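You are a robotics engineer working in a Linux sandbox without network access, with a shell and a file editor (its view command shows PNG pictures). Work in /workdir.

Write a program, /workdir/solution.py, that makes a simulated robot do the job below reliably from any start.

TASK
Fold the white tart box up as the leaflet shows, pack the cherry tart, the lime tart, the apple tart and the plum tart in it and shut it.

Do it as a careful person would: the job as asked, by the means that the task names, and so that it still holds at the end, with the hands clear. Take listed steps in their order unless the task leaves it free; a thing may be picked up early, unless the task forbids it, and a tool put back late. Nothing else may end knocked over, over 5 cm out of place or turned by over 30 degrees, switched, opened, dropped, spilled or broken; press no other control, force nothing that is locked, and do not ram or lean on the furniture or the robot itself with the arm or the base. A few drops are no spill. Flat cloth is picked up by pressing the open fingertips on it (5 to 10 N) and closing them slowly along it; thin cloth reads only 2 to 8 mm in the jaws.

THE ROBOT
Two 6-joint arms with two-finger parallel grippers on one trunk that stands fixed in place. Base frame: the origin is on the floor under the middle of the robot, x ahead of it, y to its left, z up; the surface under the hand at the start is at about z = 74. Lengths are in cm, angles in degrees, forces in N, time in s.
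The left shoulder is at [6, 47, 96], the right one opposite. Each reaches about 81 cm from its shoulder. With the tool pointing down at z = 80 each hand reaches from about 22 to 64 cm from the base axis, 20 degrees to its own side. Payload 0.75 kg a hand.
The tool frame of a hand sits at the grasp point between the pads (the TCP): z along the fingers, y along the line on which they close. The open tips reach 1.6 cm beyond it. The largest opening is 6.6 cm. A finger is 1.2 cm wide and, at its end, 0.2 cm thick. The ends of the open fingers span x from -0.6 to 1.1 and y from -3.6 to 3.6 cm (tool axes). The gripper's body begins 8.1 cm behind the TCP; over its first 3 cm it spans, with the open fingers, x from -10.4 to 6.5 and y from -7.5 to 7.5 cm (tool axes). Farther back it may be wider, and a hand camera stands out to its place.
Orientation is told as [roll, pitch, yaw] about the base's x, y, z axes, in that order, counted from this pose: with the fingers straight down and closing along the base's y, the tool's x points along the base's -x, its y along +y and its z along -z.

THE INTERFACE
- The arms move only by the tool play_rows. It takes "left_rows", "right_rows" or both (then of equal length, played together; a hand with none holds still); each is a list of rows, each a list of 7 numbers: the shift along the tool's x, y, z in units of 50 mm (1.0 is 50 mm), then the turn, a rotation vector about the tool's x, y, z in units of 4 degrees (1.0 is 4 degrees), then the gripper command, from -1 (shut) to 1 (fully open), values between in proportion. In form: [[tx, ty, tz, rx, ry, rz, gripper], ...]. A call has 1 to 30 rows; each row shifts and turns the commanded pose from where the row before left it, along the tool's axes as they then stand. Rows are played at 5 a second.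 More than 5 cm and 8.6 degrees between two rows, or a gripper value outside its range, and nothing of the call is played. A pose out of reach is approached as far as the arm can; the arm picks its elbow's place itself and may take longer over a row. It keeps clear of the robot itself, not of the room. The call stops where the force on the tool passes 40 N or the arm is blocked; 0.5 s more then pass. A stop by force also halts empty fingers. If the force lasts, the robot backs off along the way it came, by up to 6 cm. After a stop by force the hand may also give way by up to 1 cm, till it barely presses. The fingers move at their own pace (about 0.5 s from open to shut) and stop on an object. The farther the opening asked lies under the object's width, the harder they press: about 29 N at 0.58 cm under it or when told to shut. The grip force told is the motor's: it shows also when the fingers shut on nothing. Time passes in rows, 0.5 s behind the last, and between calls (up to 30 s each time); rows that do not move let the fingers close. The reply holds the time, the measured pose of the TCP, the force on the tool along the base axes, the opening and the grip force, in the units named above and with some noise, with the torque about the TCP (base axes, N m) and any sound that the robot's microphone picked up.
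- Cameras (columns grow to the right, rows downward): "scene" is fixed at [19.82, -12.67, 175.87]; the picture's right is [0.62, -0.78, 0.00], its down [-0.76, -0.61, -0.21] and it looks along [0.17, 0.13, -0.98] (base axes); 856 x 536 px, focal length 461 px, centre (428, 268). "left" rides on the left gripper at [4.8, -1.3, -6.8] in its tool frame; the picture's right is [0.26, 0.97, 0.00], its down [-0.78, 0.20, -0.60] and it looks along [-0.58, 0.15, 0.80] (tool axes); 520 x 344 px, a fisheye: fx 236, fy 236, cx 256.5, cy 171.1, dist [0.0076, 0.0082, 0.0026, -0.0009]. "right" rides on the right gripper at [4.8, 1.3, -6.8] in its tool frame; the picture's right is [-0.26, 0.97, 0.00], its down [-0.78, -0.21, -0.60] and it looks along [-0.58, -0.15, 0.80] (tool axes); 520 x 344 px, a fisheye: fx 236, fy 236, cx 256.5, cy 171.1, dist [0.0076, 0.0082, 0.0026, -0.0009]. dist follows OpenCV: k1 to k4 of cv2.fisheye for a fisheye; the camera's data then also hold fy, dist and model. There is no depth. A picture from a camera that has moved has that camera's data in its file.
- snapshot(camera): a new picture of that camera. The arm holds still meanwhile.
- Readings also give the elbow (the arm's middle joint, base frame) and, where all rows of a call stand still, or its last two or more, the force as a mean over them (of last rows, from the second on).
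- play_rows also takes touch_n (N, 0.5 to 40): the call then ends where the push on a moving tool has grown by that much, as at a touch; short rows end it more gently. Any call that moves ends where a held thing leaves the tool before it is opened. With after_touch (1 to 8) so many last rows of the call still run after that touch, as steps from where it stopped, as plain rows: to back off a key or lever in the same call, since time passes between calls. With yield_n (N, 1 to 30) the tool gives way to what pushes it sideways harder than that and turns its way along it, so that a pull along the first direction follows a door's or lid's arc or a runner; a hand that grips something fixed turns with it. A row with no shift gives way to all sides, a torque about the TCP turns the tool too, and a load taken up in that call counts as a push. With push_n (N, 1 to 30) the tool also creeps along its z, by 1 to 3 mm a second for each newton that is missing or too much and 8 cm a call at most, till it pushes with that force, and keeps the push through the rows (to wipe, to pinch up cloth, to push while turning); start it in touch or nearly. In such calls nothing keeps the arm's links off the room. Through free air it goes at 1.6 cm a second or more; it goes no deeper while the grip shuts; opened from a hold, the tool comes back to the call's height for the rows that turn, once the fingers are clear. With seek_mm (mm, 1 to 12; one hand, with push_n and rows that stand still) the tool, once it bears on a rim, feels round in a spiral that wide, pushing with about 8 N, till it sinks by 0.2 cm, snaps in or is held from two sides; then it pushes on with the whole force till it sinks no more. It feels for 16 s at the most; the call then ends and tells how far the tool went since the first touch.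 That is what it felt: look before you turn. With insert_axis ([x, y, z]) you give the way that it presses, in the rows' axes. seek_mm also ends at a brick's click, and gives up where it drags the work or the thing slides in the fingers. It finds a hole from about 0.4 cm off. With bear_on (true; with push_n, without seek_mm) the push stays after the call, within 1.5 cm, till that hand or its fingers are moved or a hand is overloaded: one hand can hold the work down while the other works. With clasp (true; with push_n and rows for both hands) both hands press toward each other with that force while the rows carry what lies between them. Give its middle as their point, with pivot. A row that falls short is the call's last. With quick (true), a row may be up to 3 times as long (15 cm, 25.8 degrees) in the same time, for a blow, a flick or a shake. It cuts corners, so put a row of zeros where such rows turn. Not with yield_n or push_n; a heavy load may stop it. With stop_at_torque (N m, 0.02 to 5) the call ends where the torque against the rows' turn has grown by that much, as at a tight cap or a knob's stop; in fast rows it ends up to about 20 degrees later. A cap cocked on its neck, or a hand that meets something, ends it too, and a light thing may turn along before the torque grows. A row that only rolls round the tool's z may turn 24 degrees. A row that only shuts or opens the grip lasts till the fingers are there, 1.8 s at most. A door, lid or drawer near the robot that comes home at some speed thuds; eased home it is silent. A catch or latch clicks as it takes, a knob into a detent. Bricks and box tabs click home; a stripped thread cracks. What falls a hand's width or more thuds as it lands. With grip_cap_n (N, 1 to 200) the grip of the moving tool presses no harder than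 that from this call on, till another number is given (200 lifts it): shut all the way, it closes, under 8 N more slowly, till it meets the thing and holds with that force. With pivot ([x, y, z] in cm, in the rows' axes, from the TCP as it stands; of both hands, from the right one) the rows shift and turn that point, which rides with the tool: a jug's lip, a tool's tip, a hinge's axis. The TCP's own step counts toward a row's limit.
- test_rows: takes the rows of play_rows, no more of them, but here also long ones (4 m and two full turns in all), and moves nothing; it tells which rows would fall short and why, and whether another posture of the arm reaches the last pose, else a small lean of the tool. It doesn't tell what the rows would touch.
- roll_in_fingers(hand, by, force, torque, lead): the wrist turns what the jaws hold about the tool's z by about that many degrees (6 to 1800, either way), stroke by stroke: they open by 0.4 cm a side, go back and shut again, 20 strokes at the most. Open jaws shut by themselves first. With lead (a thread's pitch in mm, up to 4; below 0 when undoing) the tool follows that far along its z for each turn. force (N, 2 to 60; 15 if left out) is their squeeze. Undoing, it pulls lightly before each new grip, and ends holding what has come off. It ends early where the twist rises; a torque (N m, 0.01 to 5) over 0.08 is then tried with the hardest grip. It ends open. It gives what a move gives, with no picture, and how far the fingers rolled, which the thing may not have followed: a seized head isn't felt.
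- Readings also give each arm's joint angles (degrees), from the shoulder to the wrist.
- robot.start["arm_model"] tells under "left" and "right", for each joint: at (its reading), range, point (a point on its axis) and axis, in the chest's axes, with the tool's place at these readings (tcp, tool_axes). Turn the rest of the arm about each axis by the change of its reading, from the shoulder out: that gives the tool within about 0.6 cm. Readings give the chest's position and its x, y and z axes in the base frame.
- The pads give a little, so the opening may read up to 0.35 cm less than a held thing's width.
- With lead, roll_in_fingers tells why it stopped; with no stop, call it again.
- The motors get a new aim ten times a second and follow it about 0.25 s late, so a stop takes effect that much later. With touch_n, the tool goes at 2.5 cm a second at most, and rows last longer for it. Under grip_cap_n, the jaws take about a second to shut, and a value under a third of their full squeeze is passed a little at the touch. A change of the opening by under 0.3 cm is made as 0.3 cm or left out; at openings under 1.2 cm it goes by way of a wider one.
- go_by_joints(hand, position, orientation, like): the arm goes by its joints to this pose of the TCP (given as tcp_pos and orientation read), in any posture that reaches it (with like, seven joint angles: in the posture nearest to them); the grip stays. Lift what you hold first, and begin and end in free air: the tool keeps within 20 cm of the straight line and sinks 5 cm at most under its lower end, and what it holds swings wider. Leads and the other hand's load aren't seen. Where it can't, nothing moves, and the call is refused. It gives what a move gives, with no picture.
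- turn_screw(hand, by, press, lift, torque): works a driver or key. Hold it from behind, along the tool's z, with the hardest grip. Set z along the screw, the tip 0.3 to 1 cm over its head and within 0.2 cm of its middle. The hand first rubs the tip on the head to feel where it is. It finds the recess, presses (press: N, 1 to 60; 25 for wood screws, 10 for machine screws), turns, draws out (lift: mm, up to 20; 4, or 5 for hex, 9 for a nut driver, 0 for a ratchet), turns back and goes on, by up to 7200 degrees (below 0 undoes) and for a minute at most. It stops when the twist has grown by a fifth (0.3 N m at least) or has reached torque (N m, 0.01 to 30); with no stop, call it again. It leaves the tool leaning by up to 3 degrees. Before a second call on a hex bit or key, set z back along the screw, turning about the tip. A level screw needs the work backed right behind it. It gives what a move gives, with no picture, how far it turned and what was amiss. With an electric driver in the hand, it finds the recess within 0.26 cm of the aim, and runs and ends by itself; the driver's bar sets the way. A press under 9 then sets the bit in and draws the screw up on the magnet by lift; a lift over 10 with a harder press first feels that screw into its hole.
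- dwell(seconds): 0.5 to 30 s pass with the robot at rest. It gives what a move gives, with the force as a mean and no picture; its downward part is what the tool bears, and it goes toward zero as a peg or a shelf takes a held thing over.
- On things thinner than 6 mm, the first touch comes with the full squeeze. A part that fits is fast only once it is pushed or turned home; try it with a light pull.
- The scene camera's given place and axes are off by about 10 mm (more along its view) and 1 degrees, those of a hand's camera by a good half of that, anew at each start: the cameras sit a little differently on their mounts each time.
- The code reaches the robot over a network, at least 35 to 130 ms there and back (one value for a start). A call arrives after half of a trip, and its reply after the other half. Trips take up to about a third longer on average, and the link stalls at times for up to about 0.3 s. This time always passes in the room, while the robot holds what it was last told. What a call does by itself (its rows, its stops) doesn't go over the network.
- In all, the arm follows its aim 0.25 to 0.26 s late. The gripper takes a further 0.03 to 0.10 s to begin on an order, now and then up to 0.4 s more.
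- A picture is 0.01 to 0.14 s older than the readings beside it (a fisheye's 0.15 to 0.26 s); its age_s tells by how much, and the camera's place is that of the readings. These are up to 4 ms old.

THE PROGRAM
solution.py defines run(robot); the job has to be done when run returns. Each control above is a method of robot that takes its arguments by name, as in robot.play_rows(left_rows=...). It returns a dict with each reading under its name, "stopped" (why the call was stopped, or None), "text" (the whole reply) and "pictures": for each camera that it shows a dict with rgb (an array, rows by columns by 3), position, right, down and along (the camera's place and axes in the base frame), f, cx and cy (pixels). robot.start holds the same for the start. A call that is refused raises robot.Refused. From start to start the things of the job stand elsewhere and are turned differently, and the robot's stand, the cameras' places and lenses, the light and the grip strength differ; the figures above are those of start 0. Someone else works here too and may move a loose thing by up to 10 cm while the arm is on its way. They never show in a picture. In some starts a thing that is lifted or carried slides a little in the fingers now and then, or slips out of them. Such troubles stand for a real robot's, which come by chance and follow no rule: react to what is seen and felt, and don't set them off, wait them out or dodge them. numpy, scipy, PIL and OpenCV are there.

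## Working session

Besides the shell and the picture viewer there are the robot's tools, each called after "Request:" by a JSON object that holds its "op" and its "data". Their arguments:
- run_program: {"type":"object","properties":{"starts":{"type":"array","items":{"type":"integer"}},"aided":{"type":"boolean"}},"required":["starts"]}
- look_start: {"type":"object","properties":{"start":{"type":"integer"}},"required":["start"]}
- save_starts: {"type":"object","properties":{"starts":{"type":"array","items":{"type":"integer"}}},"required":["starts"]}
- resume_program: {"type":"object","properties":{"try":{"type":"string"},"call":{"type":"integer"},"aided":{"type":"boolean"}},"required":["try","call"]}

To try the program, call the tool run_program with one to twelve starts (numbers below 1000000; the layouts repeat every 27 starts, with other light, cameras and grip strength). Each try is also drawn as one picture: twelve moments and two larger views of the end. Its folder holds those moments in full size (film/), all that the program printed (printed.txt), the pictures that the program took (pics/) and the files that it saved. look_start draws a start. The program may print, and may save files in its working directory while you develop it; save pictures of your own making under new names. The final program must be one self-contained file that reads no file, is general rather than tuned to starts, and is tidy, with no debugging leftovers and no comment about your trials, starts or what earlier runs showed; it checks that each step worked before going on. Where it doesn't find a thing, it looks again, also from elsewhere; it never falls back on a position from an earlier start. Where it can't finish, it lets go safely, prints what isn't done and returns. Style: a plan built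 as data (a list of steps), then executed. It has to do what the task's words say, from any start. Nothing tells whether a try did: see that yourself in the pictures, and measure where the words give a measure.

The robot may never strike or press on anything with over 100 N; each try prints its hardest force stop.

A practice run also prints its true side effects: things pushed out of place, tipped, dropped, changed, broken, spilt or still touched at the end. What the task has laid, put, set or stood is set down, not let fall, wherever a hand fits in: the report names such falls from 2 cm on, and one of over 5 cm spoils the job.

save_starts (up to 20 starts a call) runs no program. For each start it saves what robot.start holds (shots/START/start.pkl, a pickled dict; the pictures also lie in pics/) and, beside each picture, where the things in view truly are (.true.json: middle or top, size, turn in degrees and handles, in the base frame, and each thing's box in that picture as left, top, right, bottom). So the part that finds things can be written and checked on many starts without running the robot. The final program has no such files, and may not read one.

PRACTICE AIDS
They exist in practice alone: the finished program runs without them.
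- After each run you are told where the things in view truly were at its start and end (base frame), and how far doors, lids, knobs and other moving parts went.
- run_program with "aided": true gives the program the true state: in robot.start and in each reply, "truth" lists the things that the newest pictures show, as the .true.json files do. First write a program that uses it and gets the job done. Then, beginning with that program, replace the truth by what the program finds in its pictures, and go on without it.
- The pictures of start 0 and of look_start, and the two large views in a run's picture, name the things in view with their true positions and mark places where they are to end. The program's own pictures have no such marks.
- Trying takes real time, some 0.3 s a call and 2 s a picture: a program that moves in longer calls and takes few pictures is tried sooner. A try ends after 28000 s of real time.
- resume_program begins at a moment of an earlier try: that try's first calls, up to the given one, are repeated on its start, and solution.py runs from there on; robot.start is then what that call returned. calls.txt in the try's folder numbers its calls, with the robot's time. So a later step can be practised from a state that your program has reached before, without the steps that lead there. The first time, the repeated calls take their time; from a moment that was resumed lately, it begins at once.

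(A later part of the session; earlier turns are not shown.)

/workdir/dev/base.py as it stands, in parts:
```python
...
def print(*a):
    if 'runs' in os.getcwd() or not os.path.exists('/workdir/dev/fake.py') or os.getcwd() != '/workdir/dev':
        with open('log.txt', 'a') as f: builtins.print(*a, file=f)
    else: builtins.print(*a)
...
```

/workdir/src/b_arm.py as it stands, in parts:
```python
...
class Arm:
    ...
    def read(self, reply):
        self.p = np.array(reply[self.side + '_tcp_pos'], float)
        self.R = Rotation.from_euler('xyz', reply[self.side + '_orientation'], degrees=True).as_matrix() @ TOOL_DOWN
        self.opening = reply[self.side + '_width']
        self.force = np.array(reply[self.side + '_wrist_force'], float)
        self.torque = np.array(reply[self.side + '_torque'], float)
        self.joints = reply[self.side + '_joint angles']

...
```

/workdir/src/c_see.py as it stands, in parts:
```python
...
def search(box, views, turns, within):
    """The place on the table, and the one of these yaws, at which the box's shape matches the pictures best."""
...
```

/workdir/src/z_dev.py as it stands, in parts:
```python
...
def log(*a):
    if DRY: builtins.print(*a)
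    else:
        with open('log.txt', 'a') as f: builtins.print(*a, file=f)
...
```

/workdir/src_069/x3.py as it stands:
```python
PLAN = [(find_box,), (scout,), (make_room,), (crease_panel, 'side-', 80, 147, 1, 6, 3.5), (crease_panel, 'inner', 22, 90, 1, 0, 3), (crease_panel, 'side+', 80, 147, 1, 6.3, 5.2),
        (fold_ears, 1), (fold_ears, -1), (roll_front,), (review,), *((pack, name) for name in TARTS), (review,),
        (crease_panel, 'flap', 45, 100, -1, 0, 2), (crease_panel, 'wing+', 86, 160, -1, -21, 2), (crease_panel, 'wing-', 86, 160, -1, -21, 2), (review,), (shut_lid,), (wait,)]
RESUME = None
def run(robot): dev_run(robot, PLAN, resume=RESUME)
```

```bash
cd /workdir/src; cp -r ../src ../src_070; for s in 1082 1084; do echo == $s; python3 - <<E
import re
L=open('/workdir/runs/070_start$s/log.txt').read().split('\n'); on=False
for l in L:
    if l.startswith('STEP'): on=l.startswith('STEP 8 ')
    if not on: continue
    if 'TRUTH' in l:
        d=eval(l[l.index('{'):]); print('      ',l.split()[0],{k:d.get(k) for k in('front','rim','inner')})
    elif 'want' in l: print(re.sub(r' r \[.*?\]| T \[.*?\]','',l)[:130])
    elif '!!' in l: print(l[:120])
E
done 2>&1 | awk '/==/{n=0} {n++; if(n==1||n>22)print}'
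```

```text
== 1082
       [356] {'front': 90.5, 'rim': 60.3, 'inner': 119.2}
[357] t=524 r want [-5.3   7.56  5.6 ] off [-0.12  0.11  0.35] F [ 0. -2. 24.] w 0.0 gf 4.0
       [358] {'front': 90.5, 'rim': 60.7, 'inner': 118.8}
[359] t=526 r want [-5.3   7.56  5.6 ] off [-0.13  0.11  0.33] F [ 2.  3. 28.] w 0.0 gf 4.0
       [360] {'front': 90.4, 'rim': 61.3, 'inner': 118.2}
[361] t=528 r want [-5.3   7.56  5.6 ] off [-0.15  0.1   0.3 ] F [ 4.  9. 35.] w 0.0 gf 3.8
       [362] {'front': 90.3, 'rim': 63.4, 'inner': 116.3}
[363] t=529 r want [-5.3   7.41  7.1 ] off [-0.09 -0.17 -0.47] F [ 1.  0. -3.] w 0.0 gf 3.5
[364] t=531 l want [3.4 7.3 1.5] off [ 0.24 -0.03  0.58] F [-0. -1.  6.] w 0.83 gf 22.8
[365] t=533 l want [3.4 7.3 1.5] off [ 0.24 -0.03  0.58] F [-0.  0.  5.] w 0.83 gf 22.2
[366] t=534 r want [-5.3   7.56  6.6 ] off [-0.07  0.14  0.16] F [-3. -7.  1.] w 0.0 gf 3.7
[367] t=535 r want [-5.3   7.56  6.6 ] off [-0.18  0.   -0.14] F [1. 3. 1.] w 0.0 gf 3.5
[368] t=536 r want [-5.3   7.56  6.6 ] off [-0.17 -0.04 -0.05] F [-3. -7. -0.] w 0.0 gf 4.0
[369] t=538 r want [-5.3   7.56  5.6 ] off [0.06 0.16 0.34] F [-2. -4.  8.] w 0.0 gf 3.5
[370] t=539 r want [-5.3   7.56  5.6 ] off [0.05 0.18 0.32] F [-1. -2. 14.] w 0.0 gf 4.2
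       [371] {'front': 90.3, 'rim': 64.5, 'inner': 115.3}
[372] t=541 r want [-5.3   7.56  5.6 ] off [0.03 0.15 0.3 ] F [-0. -1. 22.] w 0.0 gf 3.9
       [373] {'front': 90.3, 'rim': 64.5, 'inner': 115.3}
[374] t=543 r want [-5.3   7.56  5.6 ] off [0.01 0.16 0.28] F [-0.  0. 27.] w 0.0 gf 3.8
       [375] {'front': 90.3, 'rim': 65.1, 'inner': 114.7}
[376] t=544 r want [-5.3   7.56  5.6 ] off [-0.    0.16  0.26] F [ 3.  5. 32.] w 0.0 gf 3.4
       [377] {'front': 90.3, 'rim': 66.4, 'inner': 113.5}
[378] t=546 r want [-5.3   7.42  7.1 ] off [ 0.14 -0.23 -0.47] F [-0.  0. -4.] w 0.0 gf 3.7
[379] t=548 l want [3.4 7.3 1.5] off [ 0.24 -0.04  0.54] F [-1.  0.  5.] w 0.83 gf 23.1
[380] t=550 l want [3.4 7.3 1.5] off [ 0.25 -0.04  0.54] F [-0.  0.  6.] w 0.83 gf 22.9
[381] t=550 r want [-5.3   7.56  6.6 ] off [0.2  0.11 0.26] F [-3. -7.  2.] w 0.0 gf 3.7
[382] t=552 r want [-5.3   7.56  6.6 ] off [ 0.17 -0.    0.08] F [1. 2. 1.] w 0.0 gf 3.7
[383] t=553 r want [-5.3   7.56  6.6 ] off [ 0.04 -0.14 -0.14] F [1. 2. 1.] w 0.0 gf 3.5
[384] t=554 r want [-5.3   7.56  5.6 ] off [-0.02  0.16  0.31] F [-0. -3.  7.] w 0.0 gf 4.0
[385] t=556 r want [-5.3   7.56  5.6 ] off [-0.04  0.17  0.27] F [-0. -2. 14.] w 0.0 gf 4.0
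       [386] {'front': 90.1, 'rim': 67.6, 'inner': 112.3}
[387] t=558 r want [-5.3   7.56  5.6 ] off [-0.05  0.17  0.25] F [ 3.  6. 21.] w 0.0 gf 4.3
       [388] {'front': 90.1, 'rim': 67.7, 'inner': 112.2}
[389] t=560 r want [-5.3   7.56  5.6 ] off [-0.07  0.17  0.24] F [ 2.  1. 28.] w 0.0 gf 3.4
       [390] {'front': 90.1, 'rim': 68.5, 'inner': 111.5}
[391] t=561 r want [-5.3   7.56  5.6 ] off [-0.07  0.15  0.22] F [ 3.  1. 34.] w 0.0 gf 3.6
       [392] {'front': 90.3, 'rim': 71.2, 'inner': 108.9}
[393] t=563 r want [-5.3   7.44  7.1 ] off [-0.16 -0.2  -0.64] F [ 0.  0. -3.] w 0.0 gf 3.9
[394] t=565 l want [3.4 7.3 1.5] off [ 0.23 -0.04  0.51] F [-1.  1.  5.] w 0.84 gf 23.7
[395] t=566 l want [3.4 7.3 1.5] off [ 0.23 -0.04  0.51] F [-0.  1.  6.] w 0.84 gf 23.6
[396] t=569 r want [-5. -4. 12.] off [-0.12 -0.03 -0.21] F [ 3.  7. -2.] w 0.0 gf 3.7
[396] t=569 l want [3.4 6.5 9. ] off [ 0.07  0.04 -0.61] F [ 2. -3. -3.] w 2.58 gf 1.5
[397] t=572 l want [-2.   10.34 14.74] off [ 0.01  0.08 -0.44] F [ 3. -3. -2.] w 6.57 gf 0.0
[397] t=572 r want [ -2.   -10.34  14.74] off [ 0.01 -0.04  0.14] F [-3. -2.  0.] w 6.59 gf 0.1
       [398] {'front': 51.9, 'rim': 39.7, 'inner': 70.1}
       [399] {'front': 51.9, 'rim': 39.7, 'inner': 70.1}
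[400] t=575 l want [-13.81  28.33  21.6 ] off [ 0.11  0.47 -0.33] F [ 4. -3.  1.] w 6.57 gf 0.0
[401] t=579 r want [-0.  -5.5  2. ] off [-0.28 -0.07  0.01] F [1. 1. 2.] w 0.92 gf 0.2
[402] t=580 r want [-0.  -5.5  0.3] off [-0.44 -0.17  0.03] F [-6. -4. 19.] w 0.83 gf 0.1
[403] t=584 l want [ 3.85 14.24 10.4 ] off [-0.06 -0.01 -0.33] F [-5.  3.  2.] w 6.57 gf 0.1
[404] t=586 l want [3.4  9.24 4.21] off [-0.1  -0.2  -0.15] F [-3.  5.  0.] w 6.59 gf 1.1
       [405] {'front': 79.8, 'rim': 37.1, 'inner': 63.9}
[406] t=588 l want [3.4 4.1 5.4] off [-0.02 -0.1  -0.21] F [-4.  3.  5.] w 5.25 gf 1.5
       [407] {'front': 84.8, 'rim': 38.4, 'inner': 66.6}
[408] t=590 l want [3.4 5.2 2.5] off [ 0.04 -0.06  0.02] F [-5.  5.  9.] w 3.23 gf 3.4
       [409] {'front': 88.6, 'rim': 42.4, 'inner': 101.6}
[410] t=592 l want [3.4 7.3 1.3] off [0.17 0.07 0.6 ] F [ 0. -1. 13.] w 0.84 gf 14.2
       [411] {'front': 90.5, 'rim': 60.5, 'inner': 119.0}
[412] t=594 l want [3.4 7.3 1.5] off [0.17 0.08 0.41] F [-1.  1.  5.] w 0.84 gf 14.1
[413] t=600 r want [-5.3  7.6  7.5] off [-0.08  0.12  0.23] F [-3. -8.  1.] w 0.0 gf 24.7
[414] t=601 r want [-5.3   7.62  6.6 ] off [-0.07  0.3   0.54] F [1. 2. 3.] w 0.0 gf 24.5
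[415] t=602 r want [-5.3   7.62  6.6 ] off [-0.32 -0.11 -0.26] F [1. 2. 2.] w 0.0 gf 24.9
[416] t=603 r want [-5.3   7.62  6.6 ] off [-0.06  0.05  0.02] F [-4. -9.  1.] w 0.0 gf 24.7
[417] t=605 r want [-5.3   7.62  5.6 ] off [0.05 0.23 0.35] F [-0.  2.  8.] w 0.0 gf 24.3
[418] t=607 r want [-5.3   7.62  5.6 ] off [0.04 0.23 0.33] F [ 0.  1. 14.] w 0.0 gf 24.4
       [419] {'front': 90.4, 'rim': 61.8, 'inner': 117.8}
[420] t=608 r want [-5.3   7.62  5.6 ] off [0.02 0.21 0.29] F [ 1.  2. 21.] w 0.0 gf 24.4
       [421] {'front': 90.4, 'rim': 64.4, 'inner': 115.4}
[422] t=610 r want [-5.3   7.62  5.6 ] off [-0.    0.14  0.22] F [ 2.  4. 27.] w 0.0 gf 24.4
       [423] {'front': 90.4, 'rim': 72.2, 'inner': 108.0}
   !! ['heard: click, click']
[424] t=612 r want [-5.3   7.62  5.6 ] off [-0.01  0.11  0.12] F [ 3.  2. 31.] w 0.0 gf 24.0
       [425] {'front': 90.5, 'rim': 79.5, 'inner': 100.9}
[426] t=614 r want [-5.3   7.38  7.1 ] off [ 0.06 -0.2  -0.67] F [-0.  1. -3.] w 0.0 gf 24.4
[427] t=616 r want [-5. -4. 12.] off [ 0.08 -0.16 -0.34] F [ 2.  6. -2.] w 0.0 gf 24.8
[427] t=616 l want [3.4 6.5 9. ] off [ 0.11  0.03 -0.46] F [-0. -0. -3.] w 2.67 gf 0.1
[428] t=620 l want [-2.   10.34 14.74] off [ 0.01  0.1  -0.37] F [ 5. -5. -1.] w 6.57 gf 0.1
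[428] t=620 r want [ -2.   -10.34  14.74] off [-0.18  0.11  0.14] F [-3. -2.  0.] w 6.59 gf 0.0
       [429] {'front': 89.6, 'rim': 78.2, 'inner': 100.9}
       [430] {'front': 89.6, 'rim': 78.2, 'inner': 100.9}
== 1084
[293] t=429 r want [-5.3   7.62  5.6 ] off [ 0.12 -0.    0.1 ] F [ 2.  1. 15.] w 0.0 gf 14.6
       [294] {'front': 90.5, 'rim': 59.8, 'inner': 119.6}
[295] t=430 r want [-5.3   7.62  5.6 ] off [ 0.11 -0.01  0.08] F [ 2.  1. 22.] w 0.0 gf 14.4
       [296] {'front': 90.5, 'rim': 60.0, 'inner': 119.4}
[297] t=432 r want [-5.3   7.62  5.6 ] off [ 0.1  -0.01  0.05] F [ 4.  5. 28.] w 0.0 gf 15.3
       [298] {'front': 90.5, 'rim': 60.5, 'inner': 119.0}
[299] t=434 r want [-5.3   7.62  5.6 ] off [ 0.09 -0.05  0.07] F [ 4.  3. 32.] w 0.0 gf 14.9
       [300] {'front': 90.5, 'rim': 61.0, 'inner': 118.6}
[301] t=435 r want [-5.3   7.33  7.1 ] off [-0.06 -0.14 -0.51] F [ 0.  2. -4.] w 0.0 gf 14.4
[302] t=437 l want [3.4 7.3 1.5] off [-0.07  0.04  0.69] F [0. 0. 5.] w 0.82 gf 26.0
[303] t=439 l want [3.4 7.3 1.5] off [-0.07  0.04  0.69] F [-1.  0.  4.] w 0.82 gf 25.7
[304] t=440 r want [-5.3   7.62  6.6 ] off [-0.04 -0.01  0.1 ] F [-3. -9.  2.] w 0.0 gf 14.3
[305] t=441 r want [-5.3   7.62  5.6 ] off [0.03 0.1  0.16] F [-1. -0.  6.] w 0.0 gf 15.3
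[306] t=443 r want [-5.3   7.62  5.6 ] off [0.03 0.11 0.12] F [ 2. -1. 12.] w 0.0 gf 15.0
       [307] {'front': 90.5, 'rim': 61.0, 'inner': 118.5}
[308] t=444 r want [-5.3   7.62  5.6 ] off [0.02 0.12 0.1 ] F [ 3.  5. 20.] w 0.0 gf 14.8
       [309] {'front': 90.5, 'rim': 61.1, 'inner': 118.4}
[310] t=446 r want [-5.3   7.62  5.6 ] off [0.01 0.11 0.07] F [ 2. -1. 26.] w 0.0 gf 14.8
       [311] {'front': 90.5, 'rim': 61.2, 'inner': 118.3}
[312] t=448 r want [-5.3   7.62  5.6 ] off [0.02 0.13 0.08] F [ 3.  3. 31.] w 0.0 gf 14.5
       [313] {'front': 90.5, 'rim': 61.4, 'inner': 118.2}
[314] t=450 r want [-5.3   7.48  7.1 ] off [-0.04 -0.16 -0.39] F [ 2.  4. -3.] w 0.0 gf 14.5
[315] t=451 l want [3.4 7.3 1.5] off [-0.08  0.03  0.69] F [-1.  0.  4.] w 0.82 gf 25.9
[316] t=453 l want [3.4 7.3 1.5] off [-0.08  0.03  0.69] F [-1.  0.  4.] w 0.82 gf 25.7
[317] t=454 r want [-5.3   7.62  6.6 ] off [0.03 0.01 0.14] F [-3. -8.  2.] w 0.0 gf 15.1
[318] t=456 r want [-5.3   7.62  5.6 ] off [0.05 0.11 0.17] F [-0. -4.  6.] w 0.0 gf 14.4
[319] t=457 r want [-5.3   7.62  5.6 ] off [0.04 0.12 0.13] F [ 1. -2. 11.] w 0.0 gf 15.1
       [320] {'front': 90.4, 'rim': 61.4, 'inner': 118.1}
[321] t=459 r want [-5.3   7.62  5.6 ] off [0.03 0.12 0.11] F [ 4.  6. 19.] w 0.0 gf 14.6
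       [322] {'front': 90.4, 'rim': 61.5, 'inner': 118.1}
[323] t=460 r want [-5.3   7.62  5.6 ] off [0.02 0.13 0.09] F [ 4.  5. 27.] w 0.0 gf 14.9
       [324] {'front': 90.4, 'rim': 61.6, 'inner': 118.0}
[325] t=462 r want [-5.3   7.62  5.6 ] off [0.   0.14 0.06] F [ 6.  9. 31.] w 0.0 gf 14.8
       [326] {'front': 90.4, 'rim': 61.8, 'inner': 117.8}
[327] t=464 r want [-5.3   7.48  7.1 ] off [-0.15 -0.08 -0.5 ] F [-0.  1. -3.] w 0.0 gf 15.1
[328] t=465 l want [3.4 7.3 1.5] off [-0.08 -0.01  0.68] F [ 2. -2.  4.] w 0.82 gf 33.3
[329] t=467 l want [3.4 7.3 1.5] off [-0.09  0.01  0.69] F [-3.  2.  2.] w 0.9 gf 6.3
[330] t=470 r want [-5. -4. 12.] off [-0.21 -0.01 -0.16] F [ 3.  6. -2.] w 0.0 gf 15.5
[330] t=470 l want [3.4 6.5 9. ] off [-0.12  0.04 -0.3 ] F [-0.  1. -3.] w 2.73 gf 1.4
[331] t=473 l want [-2.   10.34 14.74] off [-0.16 -0.05 -0.06] F [ 5. -6. -1.] w 6.59 gf 0.3
[331] t=473 r want [ -2.   -10.34  14.74] off [0.04 0.   0.2 ] F [-5. -5. -0.] w 6.59 gf 0.1
       [332] {'front': 52.1, 'rim': 33.8, 'inner': 70.6}
       [333] {'front': 52.1, 'rim': 33.8, 'inner': 70.6}
[334] t=476 l want [-13.39  28.06  21.6 ] off [-0.17  0.04  0.18] F [ 2. -3.  1.] w 6.59 gf 0.0
[335] t=480 r want [-0.  -5.5  2. ] off [-0.12  0.13  0.26] F [-0.  0.  2.] w 0.97 gf 0.1
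[336] t=481 r want [-0.  -5.5  0.3] off [-0.16 -0.08  0.11] F [-2. -2. 16.] w 0.9 gf 0.1
[337] t=484 l want [ 3.85 14.21 10.43] off [-0.22 -0.07  0.09] F [-5.  1.  2.] w 6.59 gf 0.0
[338] t=486 l want [3.4  9.24 4.21] off [-0.09 -0.34  0.4 ] F [-5.  5.  1.] w 6.59 gf 0.0
       [339] {'front': 81.1, 'rim': 33.7, 'inner': 69.3}
[340] t=488 l want [3.4 4.1 5.4] off [-0.07  0.07  0.05] F [-5.  3.  5.] w 5.23 gf 0.9
       [341] {'front': 80.0, 'rim': 34.8, 'inner': 72.3}
[342] t=490 l want [3.4 5.2 2.5] off [-0.18  0.43 -0.39] F [-5.  4.  2.] w 3.35 gf 0.6
       [343] {'front': 88.4, 'rim': 48.3, 'inner': 105.7}
[344] t=492 l want [3.4 7.3 1.3] off [-0.2  -0.06  0.36] F [ 4. -5.  6.] w 0.82 gf 32.9
       [345] {'front': 90.5, 'rim': 58.7, 'inner': 120.7}
[346] t=494 l want [3.4 7.3 1.5] off [-0.31  0.03  0.24] F [ 1. -3. -2.] w 0.86 gf 7.0
[347] t=500 r want [-5.3  7.6  7.5] off [ 0.03 -0.02  0.28] F [-4. -9.  1.] w 0.0 gf 25.8
[348] t=501 r want [-5.3   7.63  6.6 ] off [0.04 0.07 0.47] F [-1. -5.  2.] w 0.0 gf 26.1
[349] t=502 r want [-5.3   7.63  6.6 ] off [ 0.04 -0.04  0.02] F [0. 2. 2.] w 0.0 gf 25.6
[350] t=504 r want [-5.3   7.63  5.6 ] off [0.04 0.03 0.18] F [-0. -1.  6.] w 0.0 gf 25.7
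[351] t=505 r want [-5.3   7.63  5.6 ] off [0.04 0.04 0.13] F [ 2. -0. 14.] w 0.0 gf 25.5
       [352] {'front': 90.5, 'rim': 60.9, 'inner': 118.6}
[353] t=507 r want [-5.3   7.63  5.6 ] off [0.03 0.04 0.07] F [ 3.  5. 21.] w 0.0 gf 25.5
       [354] {'front': 90.5, 'rim': 63.8, 'inner': 115.9}
[355] t=509 r want [-5.3   7.63  5.6 ] off [-0.02 -0.02 -0.04] F [ 4.  3. 24.] w 0.0 gf 26.1
       [356] {'front': 90.5, 'rim': 73.5, 'inner': 106.7}
   !! ['heard: click, click']
[357] t=510 r want [-5.3   7.63  5.6 ] off [-0.03 -0.06 -0.12] F [ 6.  9. 32.] w 0.0 gf 25.3
       [358] {'front': 90.5, 'rim': 80.3, 'inner': 100.1}
[359] t=512 r want [-5.3   7.25  7.1 ] off [-0.12  0.03 -0.24] F [ 2.  6. -2.] w 0.0 gf 25.6
[360] t=515 r want [-5. -4. 12.] off [-0.2  -0.07 -0.37] F [ 2.  5. -3.] w 0.0 gf 25.8
[360] t=515 l want [3.4 6.5 9. ] off [-0.07  0.03 -0.08] F [-1. -1. -3.] w 2.69 gf 0.0
[361] t=518 l want [-2.   10.34 14.74] off [-0.24  0.   -0.08] F [ 4. -5. -1.] w 6.59 gf 0.1
[361] t=518 r want [ -2.   -10.34  14.74] off [-0.05  0.03  0.31] F [-3. -4.  1.] w 6.59 gf 0.0
       [362] {'front': 89.5, 'rim': 79.2, 'inner': 99.9}
       [363] {'front': 89.5, 'rim': 79.2, 'inner': 99.9}
```

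```bash
cd /workdir/src; cat > t49.py <<'E'
import re,glob,sys
for d in sorted(glob.glob(f'/workdir/runs/{sys.argv[1]}')):
    on=False; out=''; last=None; rims=[]
    for l in open(d+'/log.txt'):
        if l.startswith('STEP'):
            on='roll_front' in l
        if 'TRUTH' in l and '{' in l:
            r=eval(l[l.index('{'):]).get('rim')
            if r: rims.append(r)
        if not on: continue
        m=re.search(r'want \[\s*3.4\s+7.3\s+(\S+)\s*\].* w (\S+) gf (\S+)',l)
        if m: out+=f" {'P' if float(m[1])!=1.5 else ''}{m[2]}/{float(m[3]):.0f}"
        elif 'click' in l: out+=' '+'*'*l.count('click')
        elif 'SEE' in l: out+=f' |{rims[-1] if rims else 0:.0f}|'
        elif 'RETRY' in l: out+=' RETRY'
    print(d.split('/')[-1],out,'end',rims[-1:] )
E
python3 t49.py '0[67][09]_*'
```

```text
060_start0  |6| P1.01/15 1.01/9 ** |79| end [74.1]
060_start11  |1| P2.27/19 P0.83/22 0.94/9 |34| P0.83/22 0.83/22 |35| P0.83/22 1.3/1 |35| P0.83/22 0.86/8 ** RETRY end [80.1]
060_start15  |8| P1.98/26 P0.8/32 1.02/7 ** |79| end [88.3]
060_start16  |1| P0.81/29 0.97/11 |74| end [83.0]
060_start21  |2| P2.11/29 P0.79/31 1.03/5 ** |85| end [92.8]
060_start24  |1| P0.8/29 0.85/19 ** |81| end [86.2]
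060_start5  end [1.0]
060_start7  |1| P1.27/11 P0.81/22 0.99/3 ** |80| end [89.9]
069_start10  |3| P0.9/32 0.8/26 0.8/26 0.8/26 0.82/26 0.82/26 0.8/33 0.9/6 |37| P0.8/33 0.88/7 ** |78| end [83.9]
069_start11  |1| P1.33/17 P0.83/22 0.94/4 ** |82| end [91.3]
069_start13  |1| P0.79/28 0.9/6 ** |80| end [84.6]
069_start15  |3| P0.8/31 0.86/7 ** |78| end [83.2]
069_start18  |1| P1.05/26 1.01/6 ** |80| end [82.6]
069_start20  |1| P0.95/25 1.01/5 ** |79| end [88.4]
069_start22  |3| P1.73/22 P0.82/26 0.82/26 0.82/26 0.82/25 0.82/26 0.82/26 0.82/26 0.82/26 |35| P0.8/33 0.88/6 ** |78| end [82.0]
069_start23  |1| P0.82/33 0.9/7 ** |78| end [88.6]
069_start25  |1| P0.8/32 0.9/7 ** |78| end [78.4]
069_start3  |1| P0.94/22 0.98/5 ** |78| end [88.2]
069_start5  |6| P2.02/28 P0.78/33 0.9/7 ** |78| end [84.6]
069_start9  |1| P0.8/30 0.89/6 ** |78| end [84.0]
070_start1080  |1| P0.92/26 0.96/6 ** |78| end [81.4]
070_start1081  |1| P1.4/15 P0.79/23 0.94/5 ** |78| end [82.6]
070_start1082  |6| P0.85/23 0.81/23 0.83/23 0.83/22 0.83/23 0.83/23 0.84/24 0.84/24 |40| P0.84/14 0.84/14 ** |78| end [82.4]
070_start1084  |1| P0.82/25 0.82/26 0.82/26 0.82/26 0.82/26 0.82/26 0.82/33 0.9/6 |34| P0.82/33 0.86/7 ** |79| end [87.7]
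070_start1086  |1| P0.78/33 0.92/7 ** |79| end [82.2]
070_start1087  |2| P0.82/24 0.91/5 ** |79| end [85.8]
070_start1088  |1| P1.06/16 1.04/6 0.83/24 0.89/5 ** |80| end [87.0]
070_start1092  |1| P1.17/22 P0.82/24 0.91/4 ** |78| end [82.1]
070_start1094  |1| P1.92/18 P0.82/22 0.93/6 ** |80| end [85.7]
070_start1096  |1| P0.82/26 0.88/6 ** |78| end [83.3]
070_start1097  |1| P0.83/31 0.91/7 ** |78| end [81.9]
070_start1105  |7| P1.91/30 P0.82/28 0.94/6 ** |79| end [86.3]
```

```bash
cd /workdir/src && cat f_roll.py
```

```text
from e_ops import *  # dev


# ---------------------------------------------------------------- the front wall

LATCHED = {'front': 90, 'rim': 90, 'inner': 90}
UNLATCHED = [{'front': front, 'rim': rim, 'inner': inner}
             for front in range(0, 71, 10) for rim, inner in ((0, 28), (8, 45), (20, 60), (32, 72))]
SQUARE = {'side+': 89, 'side-': 89, 'front ear+': 90, 'front ear-': 90}
LIGHT_PINCH = 5    # N: holds the inner wall in, yet lets it slide down
RIDGE = 5.6    # the rim's height while the tabs stand on their slots


def astride(job, v, z, lean, width, push=(0, 0, 0), finger=-1, **more):
    """The front hand, closing across the front wall, with its inner (-1) or outer (1) fingertip at (v, z)."""
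    return Stance(job.box, 0, -90, lean).at(3.4, v, z, width, (0, finger, 0), push, **more)


def raise_front(job):
    """Push the front wall upright, ending with the jaws open about it and the inner wall."""
    side, fold = job.hand(1), job.box.fold

    def lifting(radius, angle, lean, width, finger):
        return astride(job, 8.15 + radius * cos(angle), 0.15 + radius * sin(angle), lean, width,
                       (0, -2.5 * sin(angle), 2.5 * cos(angle)), finger)

    if fold['front'] < 25:
        job.travel(**{side: astride(job, 22, 6, 40, 0.1)})
        way = [astride(job, v, z, 40, 0.1) for v, z in ((20.3, 2.4), (19.1, 0.9), (17.6, 0.9))]
        way += [lifting(8.7, angle, lean, width, -1) for angle, lean, width in
                ((12, 40, 0.1), (25, 42, 0.1), (40, 45, 2), (55, 45, 4), (70, 45, 5), (85, 45, 5), (100, 45, 5))]
    else:
        way = [lifting(4.2, angle, 42, WIDE, 1) for angle in np.linspace(fold['front'] - 18, 75, 5)]
        job.travel(**{side: Pose(way[0].p, way[0].R, (0, 0, 6), WIDE)})
    job.arms.go({side: way}, step=1.2, grip_cap_n=200)
    job.view(OTHER[side])  # log


def roll_over(job):
    """Turn the inner wall down over the ears, and pinch it to the front wall."""
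    side = job.hand(1)

    def rolling(v, z, lean, outside, push):
        return astride(job, v, z, lean, (outside - v) / cos(lean), push)

    way = [rolling(5.2, 8.1, 43, 9.1, (0, -2, -3))] if job.box.fold['front'] < 25 else []
    job.arms.go({side: way + [rolling(4.4, 6.8, 35, 9.0, (0, -1, -4)), rolling(4.1, 5.4, 22, 8.9, (0, 0, -4))]}, step=1)
    job.view(OTHER[side])  # log
    job.arms.go({side: [rolling(4.4, 3.6, 10, 8.75, (0, 1, -4)), rolling(5.2, 2.5, 3, 8.55, (0, 1, -5))]},
                step=0.6, rest=1)
    job.view(OTHER[side])  # log
    for _ in range(6):
        z = max(job.tip(side)[2] - 2, 1.3)
        width = job.arms[side].opening
        way = [] if width < 2.6 else [astride(job, 6, z + 0.5, 0, 2.4, (0, 0, -5), rows=2)]
        job.arms.go({side: way + [astride(job, 7.3, z, 0, 1.0, (0, 0, -6), command=0, rows=8)]})
        job.view(OTHER[side])  # log
        if job.arms[side].opening < 1.1:
            return
        width = job.arms[side].opening + 0.6
        job.arms.go({side: [astride(job, 8.5 - width, max(job.tip(side)[2] - 0.8, 2), 0, width, rows=3)]}, rest=1)
    raise Stopped('the inner wall would not go down over the ears')


def press_rim(job):
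    """While the front hand lightly pinches the wall, press on its rim with the other till both tabs have clicked."""
    front, side, stance, clicks = job.hand(1), job.hand(-1), Stance(job.box, 120, 30, 35), job.arms.clicks

    def pinch(force):
        job.arms.go({front: [astride(job, 7.3, 1.5, 0, 1.0, (0, 0, -2), command=0, rows=5)]}, grip_cap_n=force)

    def on_rim(v, z, down=0.0, rows=1):
        return stance.at(-5.3, v, z, 0, push=-down * Z, rows=rows)

    pinch(LIGHT_PINCH)
    job.arms.go({side: [raised(job.arms[side].here(), TABLE + 8), stance.at(-5, -5, 9, 0),
                        stance.at(-6.5, 3, 9, 0), on_rim(7.6, 7.5)]}, rest=1)
    v = job.tip(front)[1] - 0.25
    for _ in range(3):
        job.arms.settle(side, on_rim(v, RIDGE + 1), step=1)
        job.arms.go({side: [on_rim(v, RIDGE, rows=3), on_rim(v, RIDGE, 3, rows=2)]}, rest=1)
        for force in (10, 17, 23, 28):
            job.arms.go({side: [on_rim(v, RIDGE, force, rows=4)]}, rest=1)
            job.view(side)  # log
            _, reached, z = job.tip(side)
            if z < RIDGE - 0.6 or force > 20 and job.arms.clicks >= clicks + 2:
                break
        job.arms.go({side: [on_rim(reached, z, rows=3), on_rim(reached, RIDGE + 1.5)]}, step=1)
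        if job.arms.clicks >= clicks + 2:
            break
        if z < RIDGE - 0.6:
            v += 0.45 * np.sign(v - reached)
        pinch(30)
        pinch(LIGHT_PINCH - 1)
    job.arms.go({side: [stance.at(-6, 6, 9, 0), stance.at(-5, -4, 12, 0)],
                 front: [astride(job, 6.5, 1.8, 0, 2.7, rows=5), astride(job, 6.5, 9, 0, 2.7)]},
                step=2, rest=2, grip_cap_n=200)


def pinning(job, v, z, down=0.0):
    """The front hand, with the back of a finger on the rim."""
    return Stance(job.box, 0, -90, 55).at(1.5, v, z, 0.1, push=-down * Z, rows=2)


def roll_front(job):
    """Fold the front wall up and its inner wall down over the ears, until the tabs hold."""
    def standing_up():
        job.survey([UNLATCHED + [LATCHED]])
        return job.box.fold['rim'] > 65

    for _ in until(standing_up, 4, 'the front wall would not latch'):
        if job.box.fold['front'] < 5:
            drag_box(job, job.bench(nearest=41))
        job.park(job.hand(1))
        hold(job, -1, 5.5, 30)
        raise_front(job)
        roll_over(job)
        press_rim(job)
    job.box = job.box.but(LATCHED | SQUARE)
    for force in (18, 26):
        if job.arms.clicks < 2:
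            job.travel(**{job.hand(1): pinning(job, 6.8, 8)})
            job.arms.go({job.hand(1): [pinning(job, 6.8, 5.5), *[pinning(job, 6.8, 5.3, force)] * 3,
                                       pinning(job, 6.8, 5.6), pinning(job, 8, 9)]}, step=2)
```

```bash
cd /workdir/src && cat b_arm.py && cat mk.sh final.sh rs.sh && cat x3.py && cat t49.py
```

```text
from a_geo import *  # dev


# ---------------------------------------------------------------- the arms

UPPER_ARM, FOREARM, HAND = 30.59, 30.0, 19.97
WIDE = 6.6
GIVE = 0.01 / np.array([1.2, 4.3, 3.2, 0.45, 1.2, 0.3])    # degrees per N cm
STICTION = np.array([0.22, 0.58, 0.46, 0.11, 0.1, 0.32])    # degrees
SAG = np.array([0, 0.0233, 0.022, 0.16, 0.13, 0])    # degrees per cm that the hand's weight hangs out
SHOULDER = {'left': np.array([6.0, 47.0, 96.0]), 'right': np.array([6.0, -47.0, 96.0])}
OTHER = {'left': 'right', 'right': 'left'}


def joints_for(side, p, R):
    """Waist, upper arm and forearm (both from upright), forearm roll, wrist pitch and wrist roll, in degrees."""
    wrist = p - HAND * R[:, 2] - SHOULDER[side]
    d = min(np.linalg.norm(wrist), UPPER_ARM + FOREARM - 0.01)
    waist = atan2(wrist[1], wrist[0])
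    upper = np.degrees(np.arctan2(np.hypot(*wrist[:2]), wrist[2])
                       - np.arccos((UPPER_ARM ** 2 + d * d - FOREARM ** 2) / (2 * UPPER_ARM * d)))
    elbow = 180 - np.degrees(np.arccos((UPPER_ARM ** 2 + FOREARM ** 2 - d * d) / (2 * UPPER_ARM * FOREARM)))
    M = (rot(Z, waist) @ rot(Y, upper + elbow)).T @ R
    hand = np.degrees([np.arctan2(M[1, 2], M[0, 2]), np.arccos(np.clip(M[2, 2], -1, 1)), np.arctan2(M[2, 1], -M[2, 0])])
    return np.r_[waist, upper, elbow, hand]


def chain(side, q):
    """The tool's place and axes at these joint angles, and how it moves with each joint (cm, radians)."""
    p, R, axes = SHOULDER[side], np.eye(3), []
    for angle, axis, length in zip(q, (Z, Y, Y, Z, Y, Z), (0, UPPER_ARM, FOREARM, 0, 0, HAND)):
        axes.append((R @ axis, p))
        R = R @ rot(axis, angle)
        p = p + length * R[:, 2]
    return p, R, np.array([np.r_[np.cross(axis, p - at), axis] for axis, at in axes]).T


def sag(side, q):
    """How far the hand's weight turns each joint from what it is told."""
    _, R, levers = chain(side, q)
    return SAG * (np.r_[-Z, np.cross(17 * R[:, 2], Z)] @ levers)


def finger_balls():
    """Balls that fill a finger, a flat wedge: x, how far out from the pad, z and radius."""
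    balls = []
    for z in (1.3, 0.4, -0.7, -1.9, -3.1, -4.5, -6.4):
        low, high, half = max(0.49 * z - 0.75, -3), min(1.65 - 0.35 * z, 3.2), 0.3 - 0.12 * z
        balls += [(x, half, z, half + 0.12) for x in np.linspace(low + half, high - half, 3)]
    return np.array(balls)


FINGER = finger_balls()
BODY = np.array([[0, y, -9.5, 1.9] for y in range(-6, 7, 2)] + [[0, 0, z, 3.6] for z in (-12, -15, -18, -21)]
                + [[-8, 0, -9.8, 2.8], [-5, 0, -11.5, 2.0], [4.8, 0, -8, 2.2], [4.5, 0, -10, 2.2]])


def hand_spheres(p, R, width):
    """Balls that fill the hand: middles and radii."""
    finger = FINGER + [0, width / 2, 0, 0]
    balls = np.vstack([finger, finger * [1, -1, 1, 1], BODY])
    return p + balls[:, :3] @ R.T, balls[:, 3]


def hand_gap(one, two):
    (P, r), (Q, s) = hand_spheres(*one), hand_spheres(*two)
    return (np.linalg.norm(P[:, None] - Q, axis=2) - r[:, None] - s).min()


def ease(side, p, R):
    """How far this pose lies inside the arm's limits, in about centimetres; below zero it is not to be used."""
    q = joints_for(side, p, R)
    reach = np.linalg.norm(p - HAND * R[:, 2] - SHOULDER[side])
    middles, radii = hand_spheres(p, R, WIDE)
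    off_body = (np.maximum(middles[:, 0] - 17.5, middles[:, 2] - 84) - radii).min()
    return min(59.6 - reach, (80 - q[1]) / 3, (123 - q[4]) / 3, (q[4] - 12) / 3, (170 - abs(q[5])) / 3,
               (168 - abs(q[3])) / 3, off_body)


class Failed(Exception):
    """A step did not do what it should."""


class Stopped(Failed):
    """A step was cut short by something that another try may get round."""


class Pose:
    """A point `tip` of the tool (tool axes) is to be at `point`, pushing on the room with `push` (N)."""

    def __init__(self, point, R, tip=(0, 0, 1.6), width=None, push=(0, 0, 0), rows=1, swing=False):
        self.R, self.tip, self.push = R, np.array(tip, float), np.array(push, float)
        self.p = np.array(point, float) - R @ self.tip
        self.width, self.rows, self.swing = width, rows, swing


class Arm:
    """One arm: turns poses in the room into rows, allowing for its soft joints and for what its readings miss."""

    def __init__(self, side, reply):
        self.side = side
        self.width = WIDE
        self.slack = np.zeros(6)
        self.errors = np.zeros(15)    # joint zeros, shoulder's shift, camera's shift and turn on its mount
        self.spread = np.diag(np.r_[1.0, 0.6, 0.6, 3.5, 1.5, 0.6, [0.45] * 3, [0.6] * 3, [0.6] * 3] ** 2)
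        self.gains = np.ones(3, np.float32)    # of its camera's red, green and blue
        self.read(reply)
        self.restart()

    def read(self, reply):
        self.p = np.array(reply[self.side + '_tcp_pos'], float)
        self.R = Rotation.from_euler('xyz', reply[self.side + '_orientation'], degrees=True).as_matrix() @ TOOL_DOWN
        self.opening = reply[self.side + '_width']
        self.force = np.array(reply[self.side + '_wrist_force'], float)
        self.torque = np.array(reply[self.side + '_torque'], float)
        self.joints = reply[self.side + '_joint angles']

    def true_pose(self, p=None, R=None, errors=None):
        """Where the tool really is when it is read to be at this pose (the present one if none is given)."""
        errors = self.errors if errors is None else errors
        q = joints_for(self.side, *((self.p, self.R) if p is None else (p, R)))
        p, R, _ = chain(self.side, q + errors[:6])
        return p + errors[6:9], R

    def here(self, width=None):
        """The pose that the tool was last sent to."""
        return Pose(*self.want, (0, 0, 0), width)

    def miss(self, pose):
        """The way from where the tool's tip is to where this pose has it."""
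        p, R = self.true_pose()
        return pose.p - p + (pose.R - R) @ pose.tip

    def camera_pose(self, camera, p, R, errors):
        """Where a camera that was read at `camera`, with the tool at (p, R), really was."""
        at, axes = self.true_pose(p, R, errors)
        return (at + axes @ (R.T @ (camera[0] - p) + errors[9:12]),
                axes @ expm(np.radians(errors[12:])) @ R.T @ camera[1])

    def halt(self):
        """After a stop the robot holds the arm where it is, by a command that can only be guessed."""
        q = joints_for(self.side, self.p, self.R)
        self.aim, self.adrift = chain(self.side, q - sag(self.side, q))[:2], True

    def restart(self):
        """Go on from where the arm is read to be."""
        self.halt()
        self.want = self.told = self.true_pose()
        self.tip, self.push, self.trim = np.zeros((3, 3))

    def route(self, poses, step, turn):
        """One (place, axes, opening, tip, push) for each row on the way through these poses."""
        (p0, R0), push0, width, way = self.want, self.push, self.width, []
        for pose in poses:
            width = width if pose.width is None else pose.width
            a, b = p0 + R0 @ pose.tip, pose.p + pose.R @ pose.tip
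            if pose.swing:
                q0, q1 = joints_for(self.side, p0, R0), joints_for(self.side, pose.p, pose.R)
                marks = [chain(self.side, q0 + (q1 - q0) * t)[:2] for t in np.linspace(0, 1, 7)]
                marks = [(p + R @ pose.tip, R) for p, R in marks]
                for (point, _), z in zip(marks, np.linspace(a[2], b[2], 7)):
                    point[2] = max(point[2], z)
                marks[0], marks[-1] = (a, R0), (b, pose.R)
            else:
                marks = [(a, R0), (b, pose.R)]
            legs = [(a, b - a, Ra, logm(Ra.T @ Rb)) for (a, Ra), (b, Rb) in zip(marks, marks[1:])]
            needs = np.cumsum([0] + [max(np.linalg.norm(d) / step, np.degrees(np.linalg.norm(r)) / turn, 1e-6)
                                     for _, d, _, r in legs])
            count = max(pose.rows, int(np.ceil(needs[-1])))
            for share in np.arange(1, count + 1) / count:
                at = np.interp(share * needs[-1], needs, np.arange(len(needs)))
                k = min(int(at), len(legs) - 1)
                start, shift, R, turned = legs[k]
                R = R @ expm(turned * (at - k))
                way.append((start + shift * (at - k) - R @ pose.tip, R, width, pose.tip,
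                            push0 + (pose.push - push0) * share))
            p0, R0, push0 = pose.p, pose.R, pose.push
        return way

    def row(self, p, R, width, tip, push):
        """The row that takes the tool to this pose."""
        q, before = (joints_for(self.side, at - self.errors[6:9], axes) for at, axes in ((p + self.trim, R), self.told))
        self.slack = np.clip(self.slack + (q - before) / 0.12, -1, 1)
        self.want, self.told, self.width, self.tip, self.push = (p, R), (p + self.trim, R), width, tip, push
        give = GIVE * (np.r_[push, np.cross(R @ tip, push)] @ chain(self.side, q)[2])
        p, R, _ = chain(self.side, q - self.errors[:6] + give - sag(self.side, q) + STICTION * self.slack)
        at, axes = self.aim
        shift, turn = axes.T @ (p - at), np.degrees(logm(axes.T @ R))
        over = max(1, np.linalg.norm(shift) / 4.95, np.linalg.norm(turn) / 8.5)
        shift, turn = shift / over, turn / over
        self.aim = at + axes @ shift, axes @ expm(np.radians(turn))
        return [float(v) for v in (*shift / 5, *turn / 4, np.clip(2 * width / WIDE - 1, -1, 1))]


class Arms:
    """Both arms of the robot."""

    def __init__(self, robot):
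        self.robot = robot
        self.arm = {side: Arm(side, robot.start) for side in SHOULDER}
        self.clicks = 0

    def __getitem__(self, side):
        return self.arm[side]

    def go(self, poses, step=3.5, turn=7.0, rest=0, folding=True, **options):
        """Move the hands named in `poses` through their poses together."""
        ways = {side: self[side].route(way, step, turn) for side, way in poses.items()}
        first, count = 0, max(len(way) for way in ways.values()) + rest
        while first < count:
            span = range(first, min(first + 30, count))
            rows = {side + '_rows': [self[side].row(*way[min(i, len(way) - 1)]) for i in span]
                    for side, way in ways.items()}
            reply = self.robot.play_rows(**rows, **options)
            for arm in self.arm.values():
                arm.read(reply)
            self.clicks += sum(line.count('click') for line in reply['text'].splitlines() if line.startswith('heard'))
            stopped = reply['stopped'] or ('a pose is out of reach' if 'out of reach' in reply['text'] else '')
            if folding and 'left the tool' in stopped:    # card that gives way in the jaws feels like a lost load
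                first += int(re.search(r'row (\d+)', stopped)[1])
                for side, arm in self.arm.items():
                    arm.halt()
                    if arm.push.any():    # a stop also takes the push off a hand that holds the box down
                        ways.setdefault(side, [(*arm.want, arm.width, arm.tip, arm.push)])
            elif stopped:
                for arm in self.arm.values():
                    arm.restart()
                raise Stopped(stopped)
            else:
                first = span.stop

    def settle(self, side, pose, within=0.15, **options):
        """Go to a pose, and trim the hand's commands from here on by what the readings show it to miss."""
        arm = self[side]
        for _ in range(3):
            self.go({side: [pose]}, rest=1, **options)
            miss = arm.miss(pose)
            if np.linalg.norm(miss) < within:
                return
            arm.trim = np.clip(arm.trim + 0.7 * miss, -1, 1)

    def anchor(self, side):
        """Tell an arm in free air its pose outright, so that the rows after it start from a known command."""
        arm = self[side]
        p, R = arm.aim
        orientation = Rotation.from_matrix(R @ TOOL_DOWN).as_euler('xyz', degrees=True)
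        with suppress(self.robot.Refused):
            arm.read(self.robot.go_by_joints(hand=side, position=p.tolist(), orientation=orientation.tolist(),
                                             like=arm.joints))
            arm.adrift = False
#!/bin/bash
# mk.sh EXP START : library + harness + experiment -> solution.py, then a dry run
cd /workdir/src; cat [a-y]_*.py z_dev.py $1 | grep -v '# dev$' > ../solution.py; [ -n "$2" ] && python3 fake.py $2 | grep -e '!!' -e Error; date
#!/bin/bash
# final.sh : the finished program -> solution.py
cd /workdir/src; cat [a-y]_*.py | grep -v '# dev$\|# log$' > ../solution.py; python3 lint.py; date
#!/bin/bash
# rs.sh FOLDER STEP [EXP] : build a solution that resumes there
cd /workdir/src; sed "s/^RESUME = None/RESUME = ('$1', $2)/" ${3:-x3.py} > /tmp/x.py; ./mk.sh /tmp/x.py; grep "^STEP $2 " ../runs/$1/log.txt
RESUME = None
def run(robot): dev_run(robot, PLAN + [Step('wait', wait)], resume=RESUME)
import re,glob,sys
for d in sorted(glob.glob(f'/workdir/runs/{sys.argv[1]}')):
    on=False; out=''; last=None; rims=[]
    for l in open(d+'/log.txt'):
        if l.startswith('STEP'):
            on='roll_front' in l
        if 'TRUTH' in l and '{' in l:
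            r=eval(l[l.index('{'):]).get('rim')
            if r: rims.append(r)
        if not on: continue
        m=re.search(r'want \[\s*3.4\s+7.3\s+(\S+)\s*\].* w (\S+) gf (\S+)',l)
        if m: out+=f" {'P' if float(m[1])!=1.5 else ''}{m[2]}/{float(m[3]):.0f}"
        elif 'click' in l: out+=' '+'*'*l.count('click')
        elif 'SEE' in l: out+=f' |{rims[-1] if rims else 0:.0f}|'
        elif 'RETRY' in l: out+=' RETRY'
    print(d.split('/')[-1],out,'end',rims[-1:] )
```

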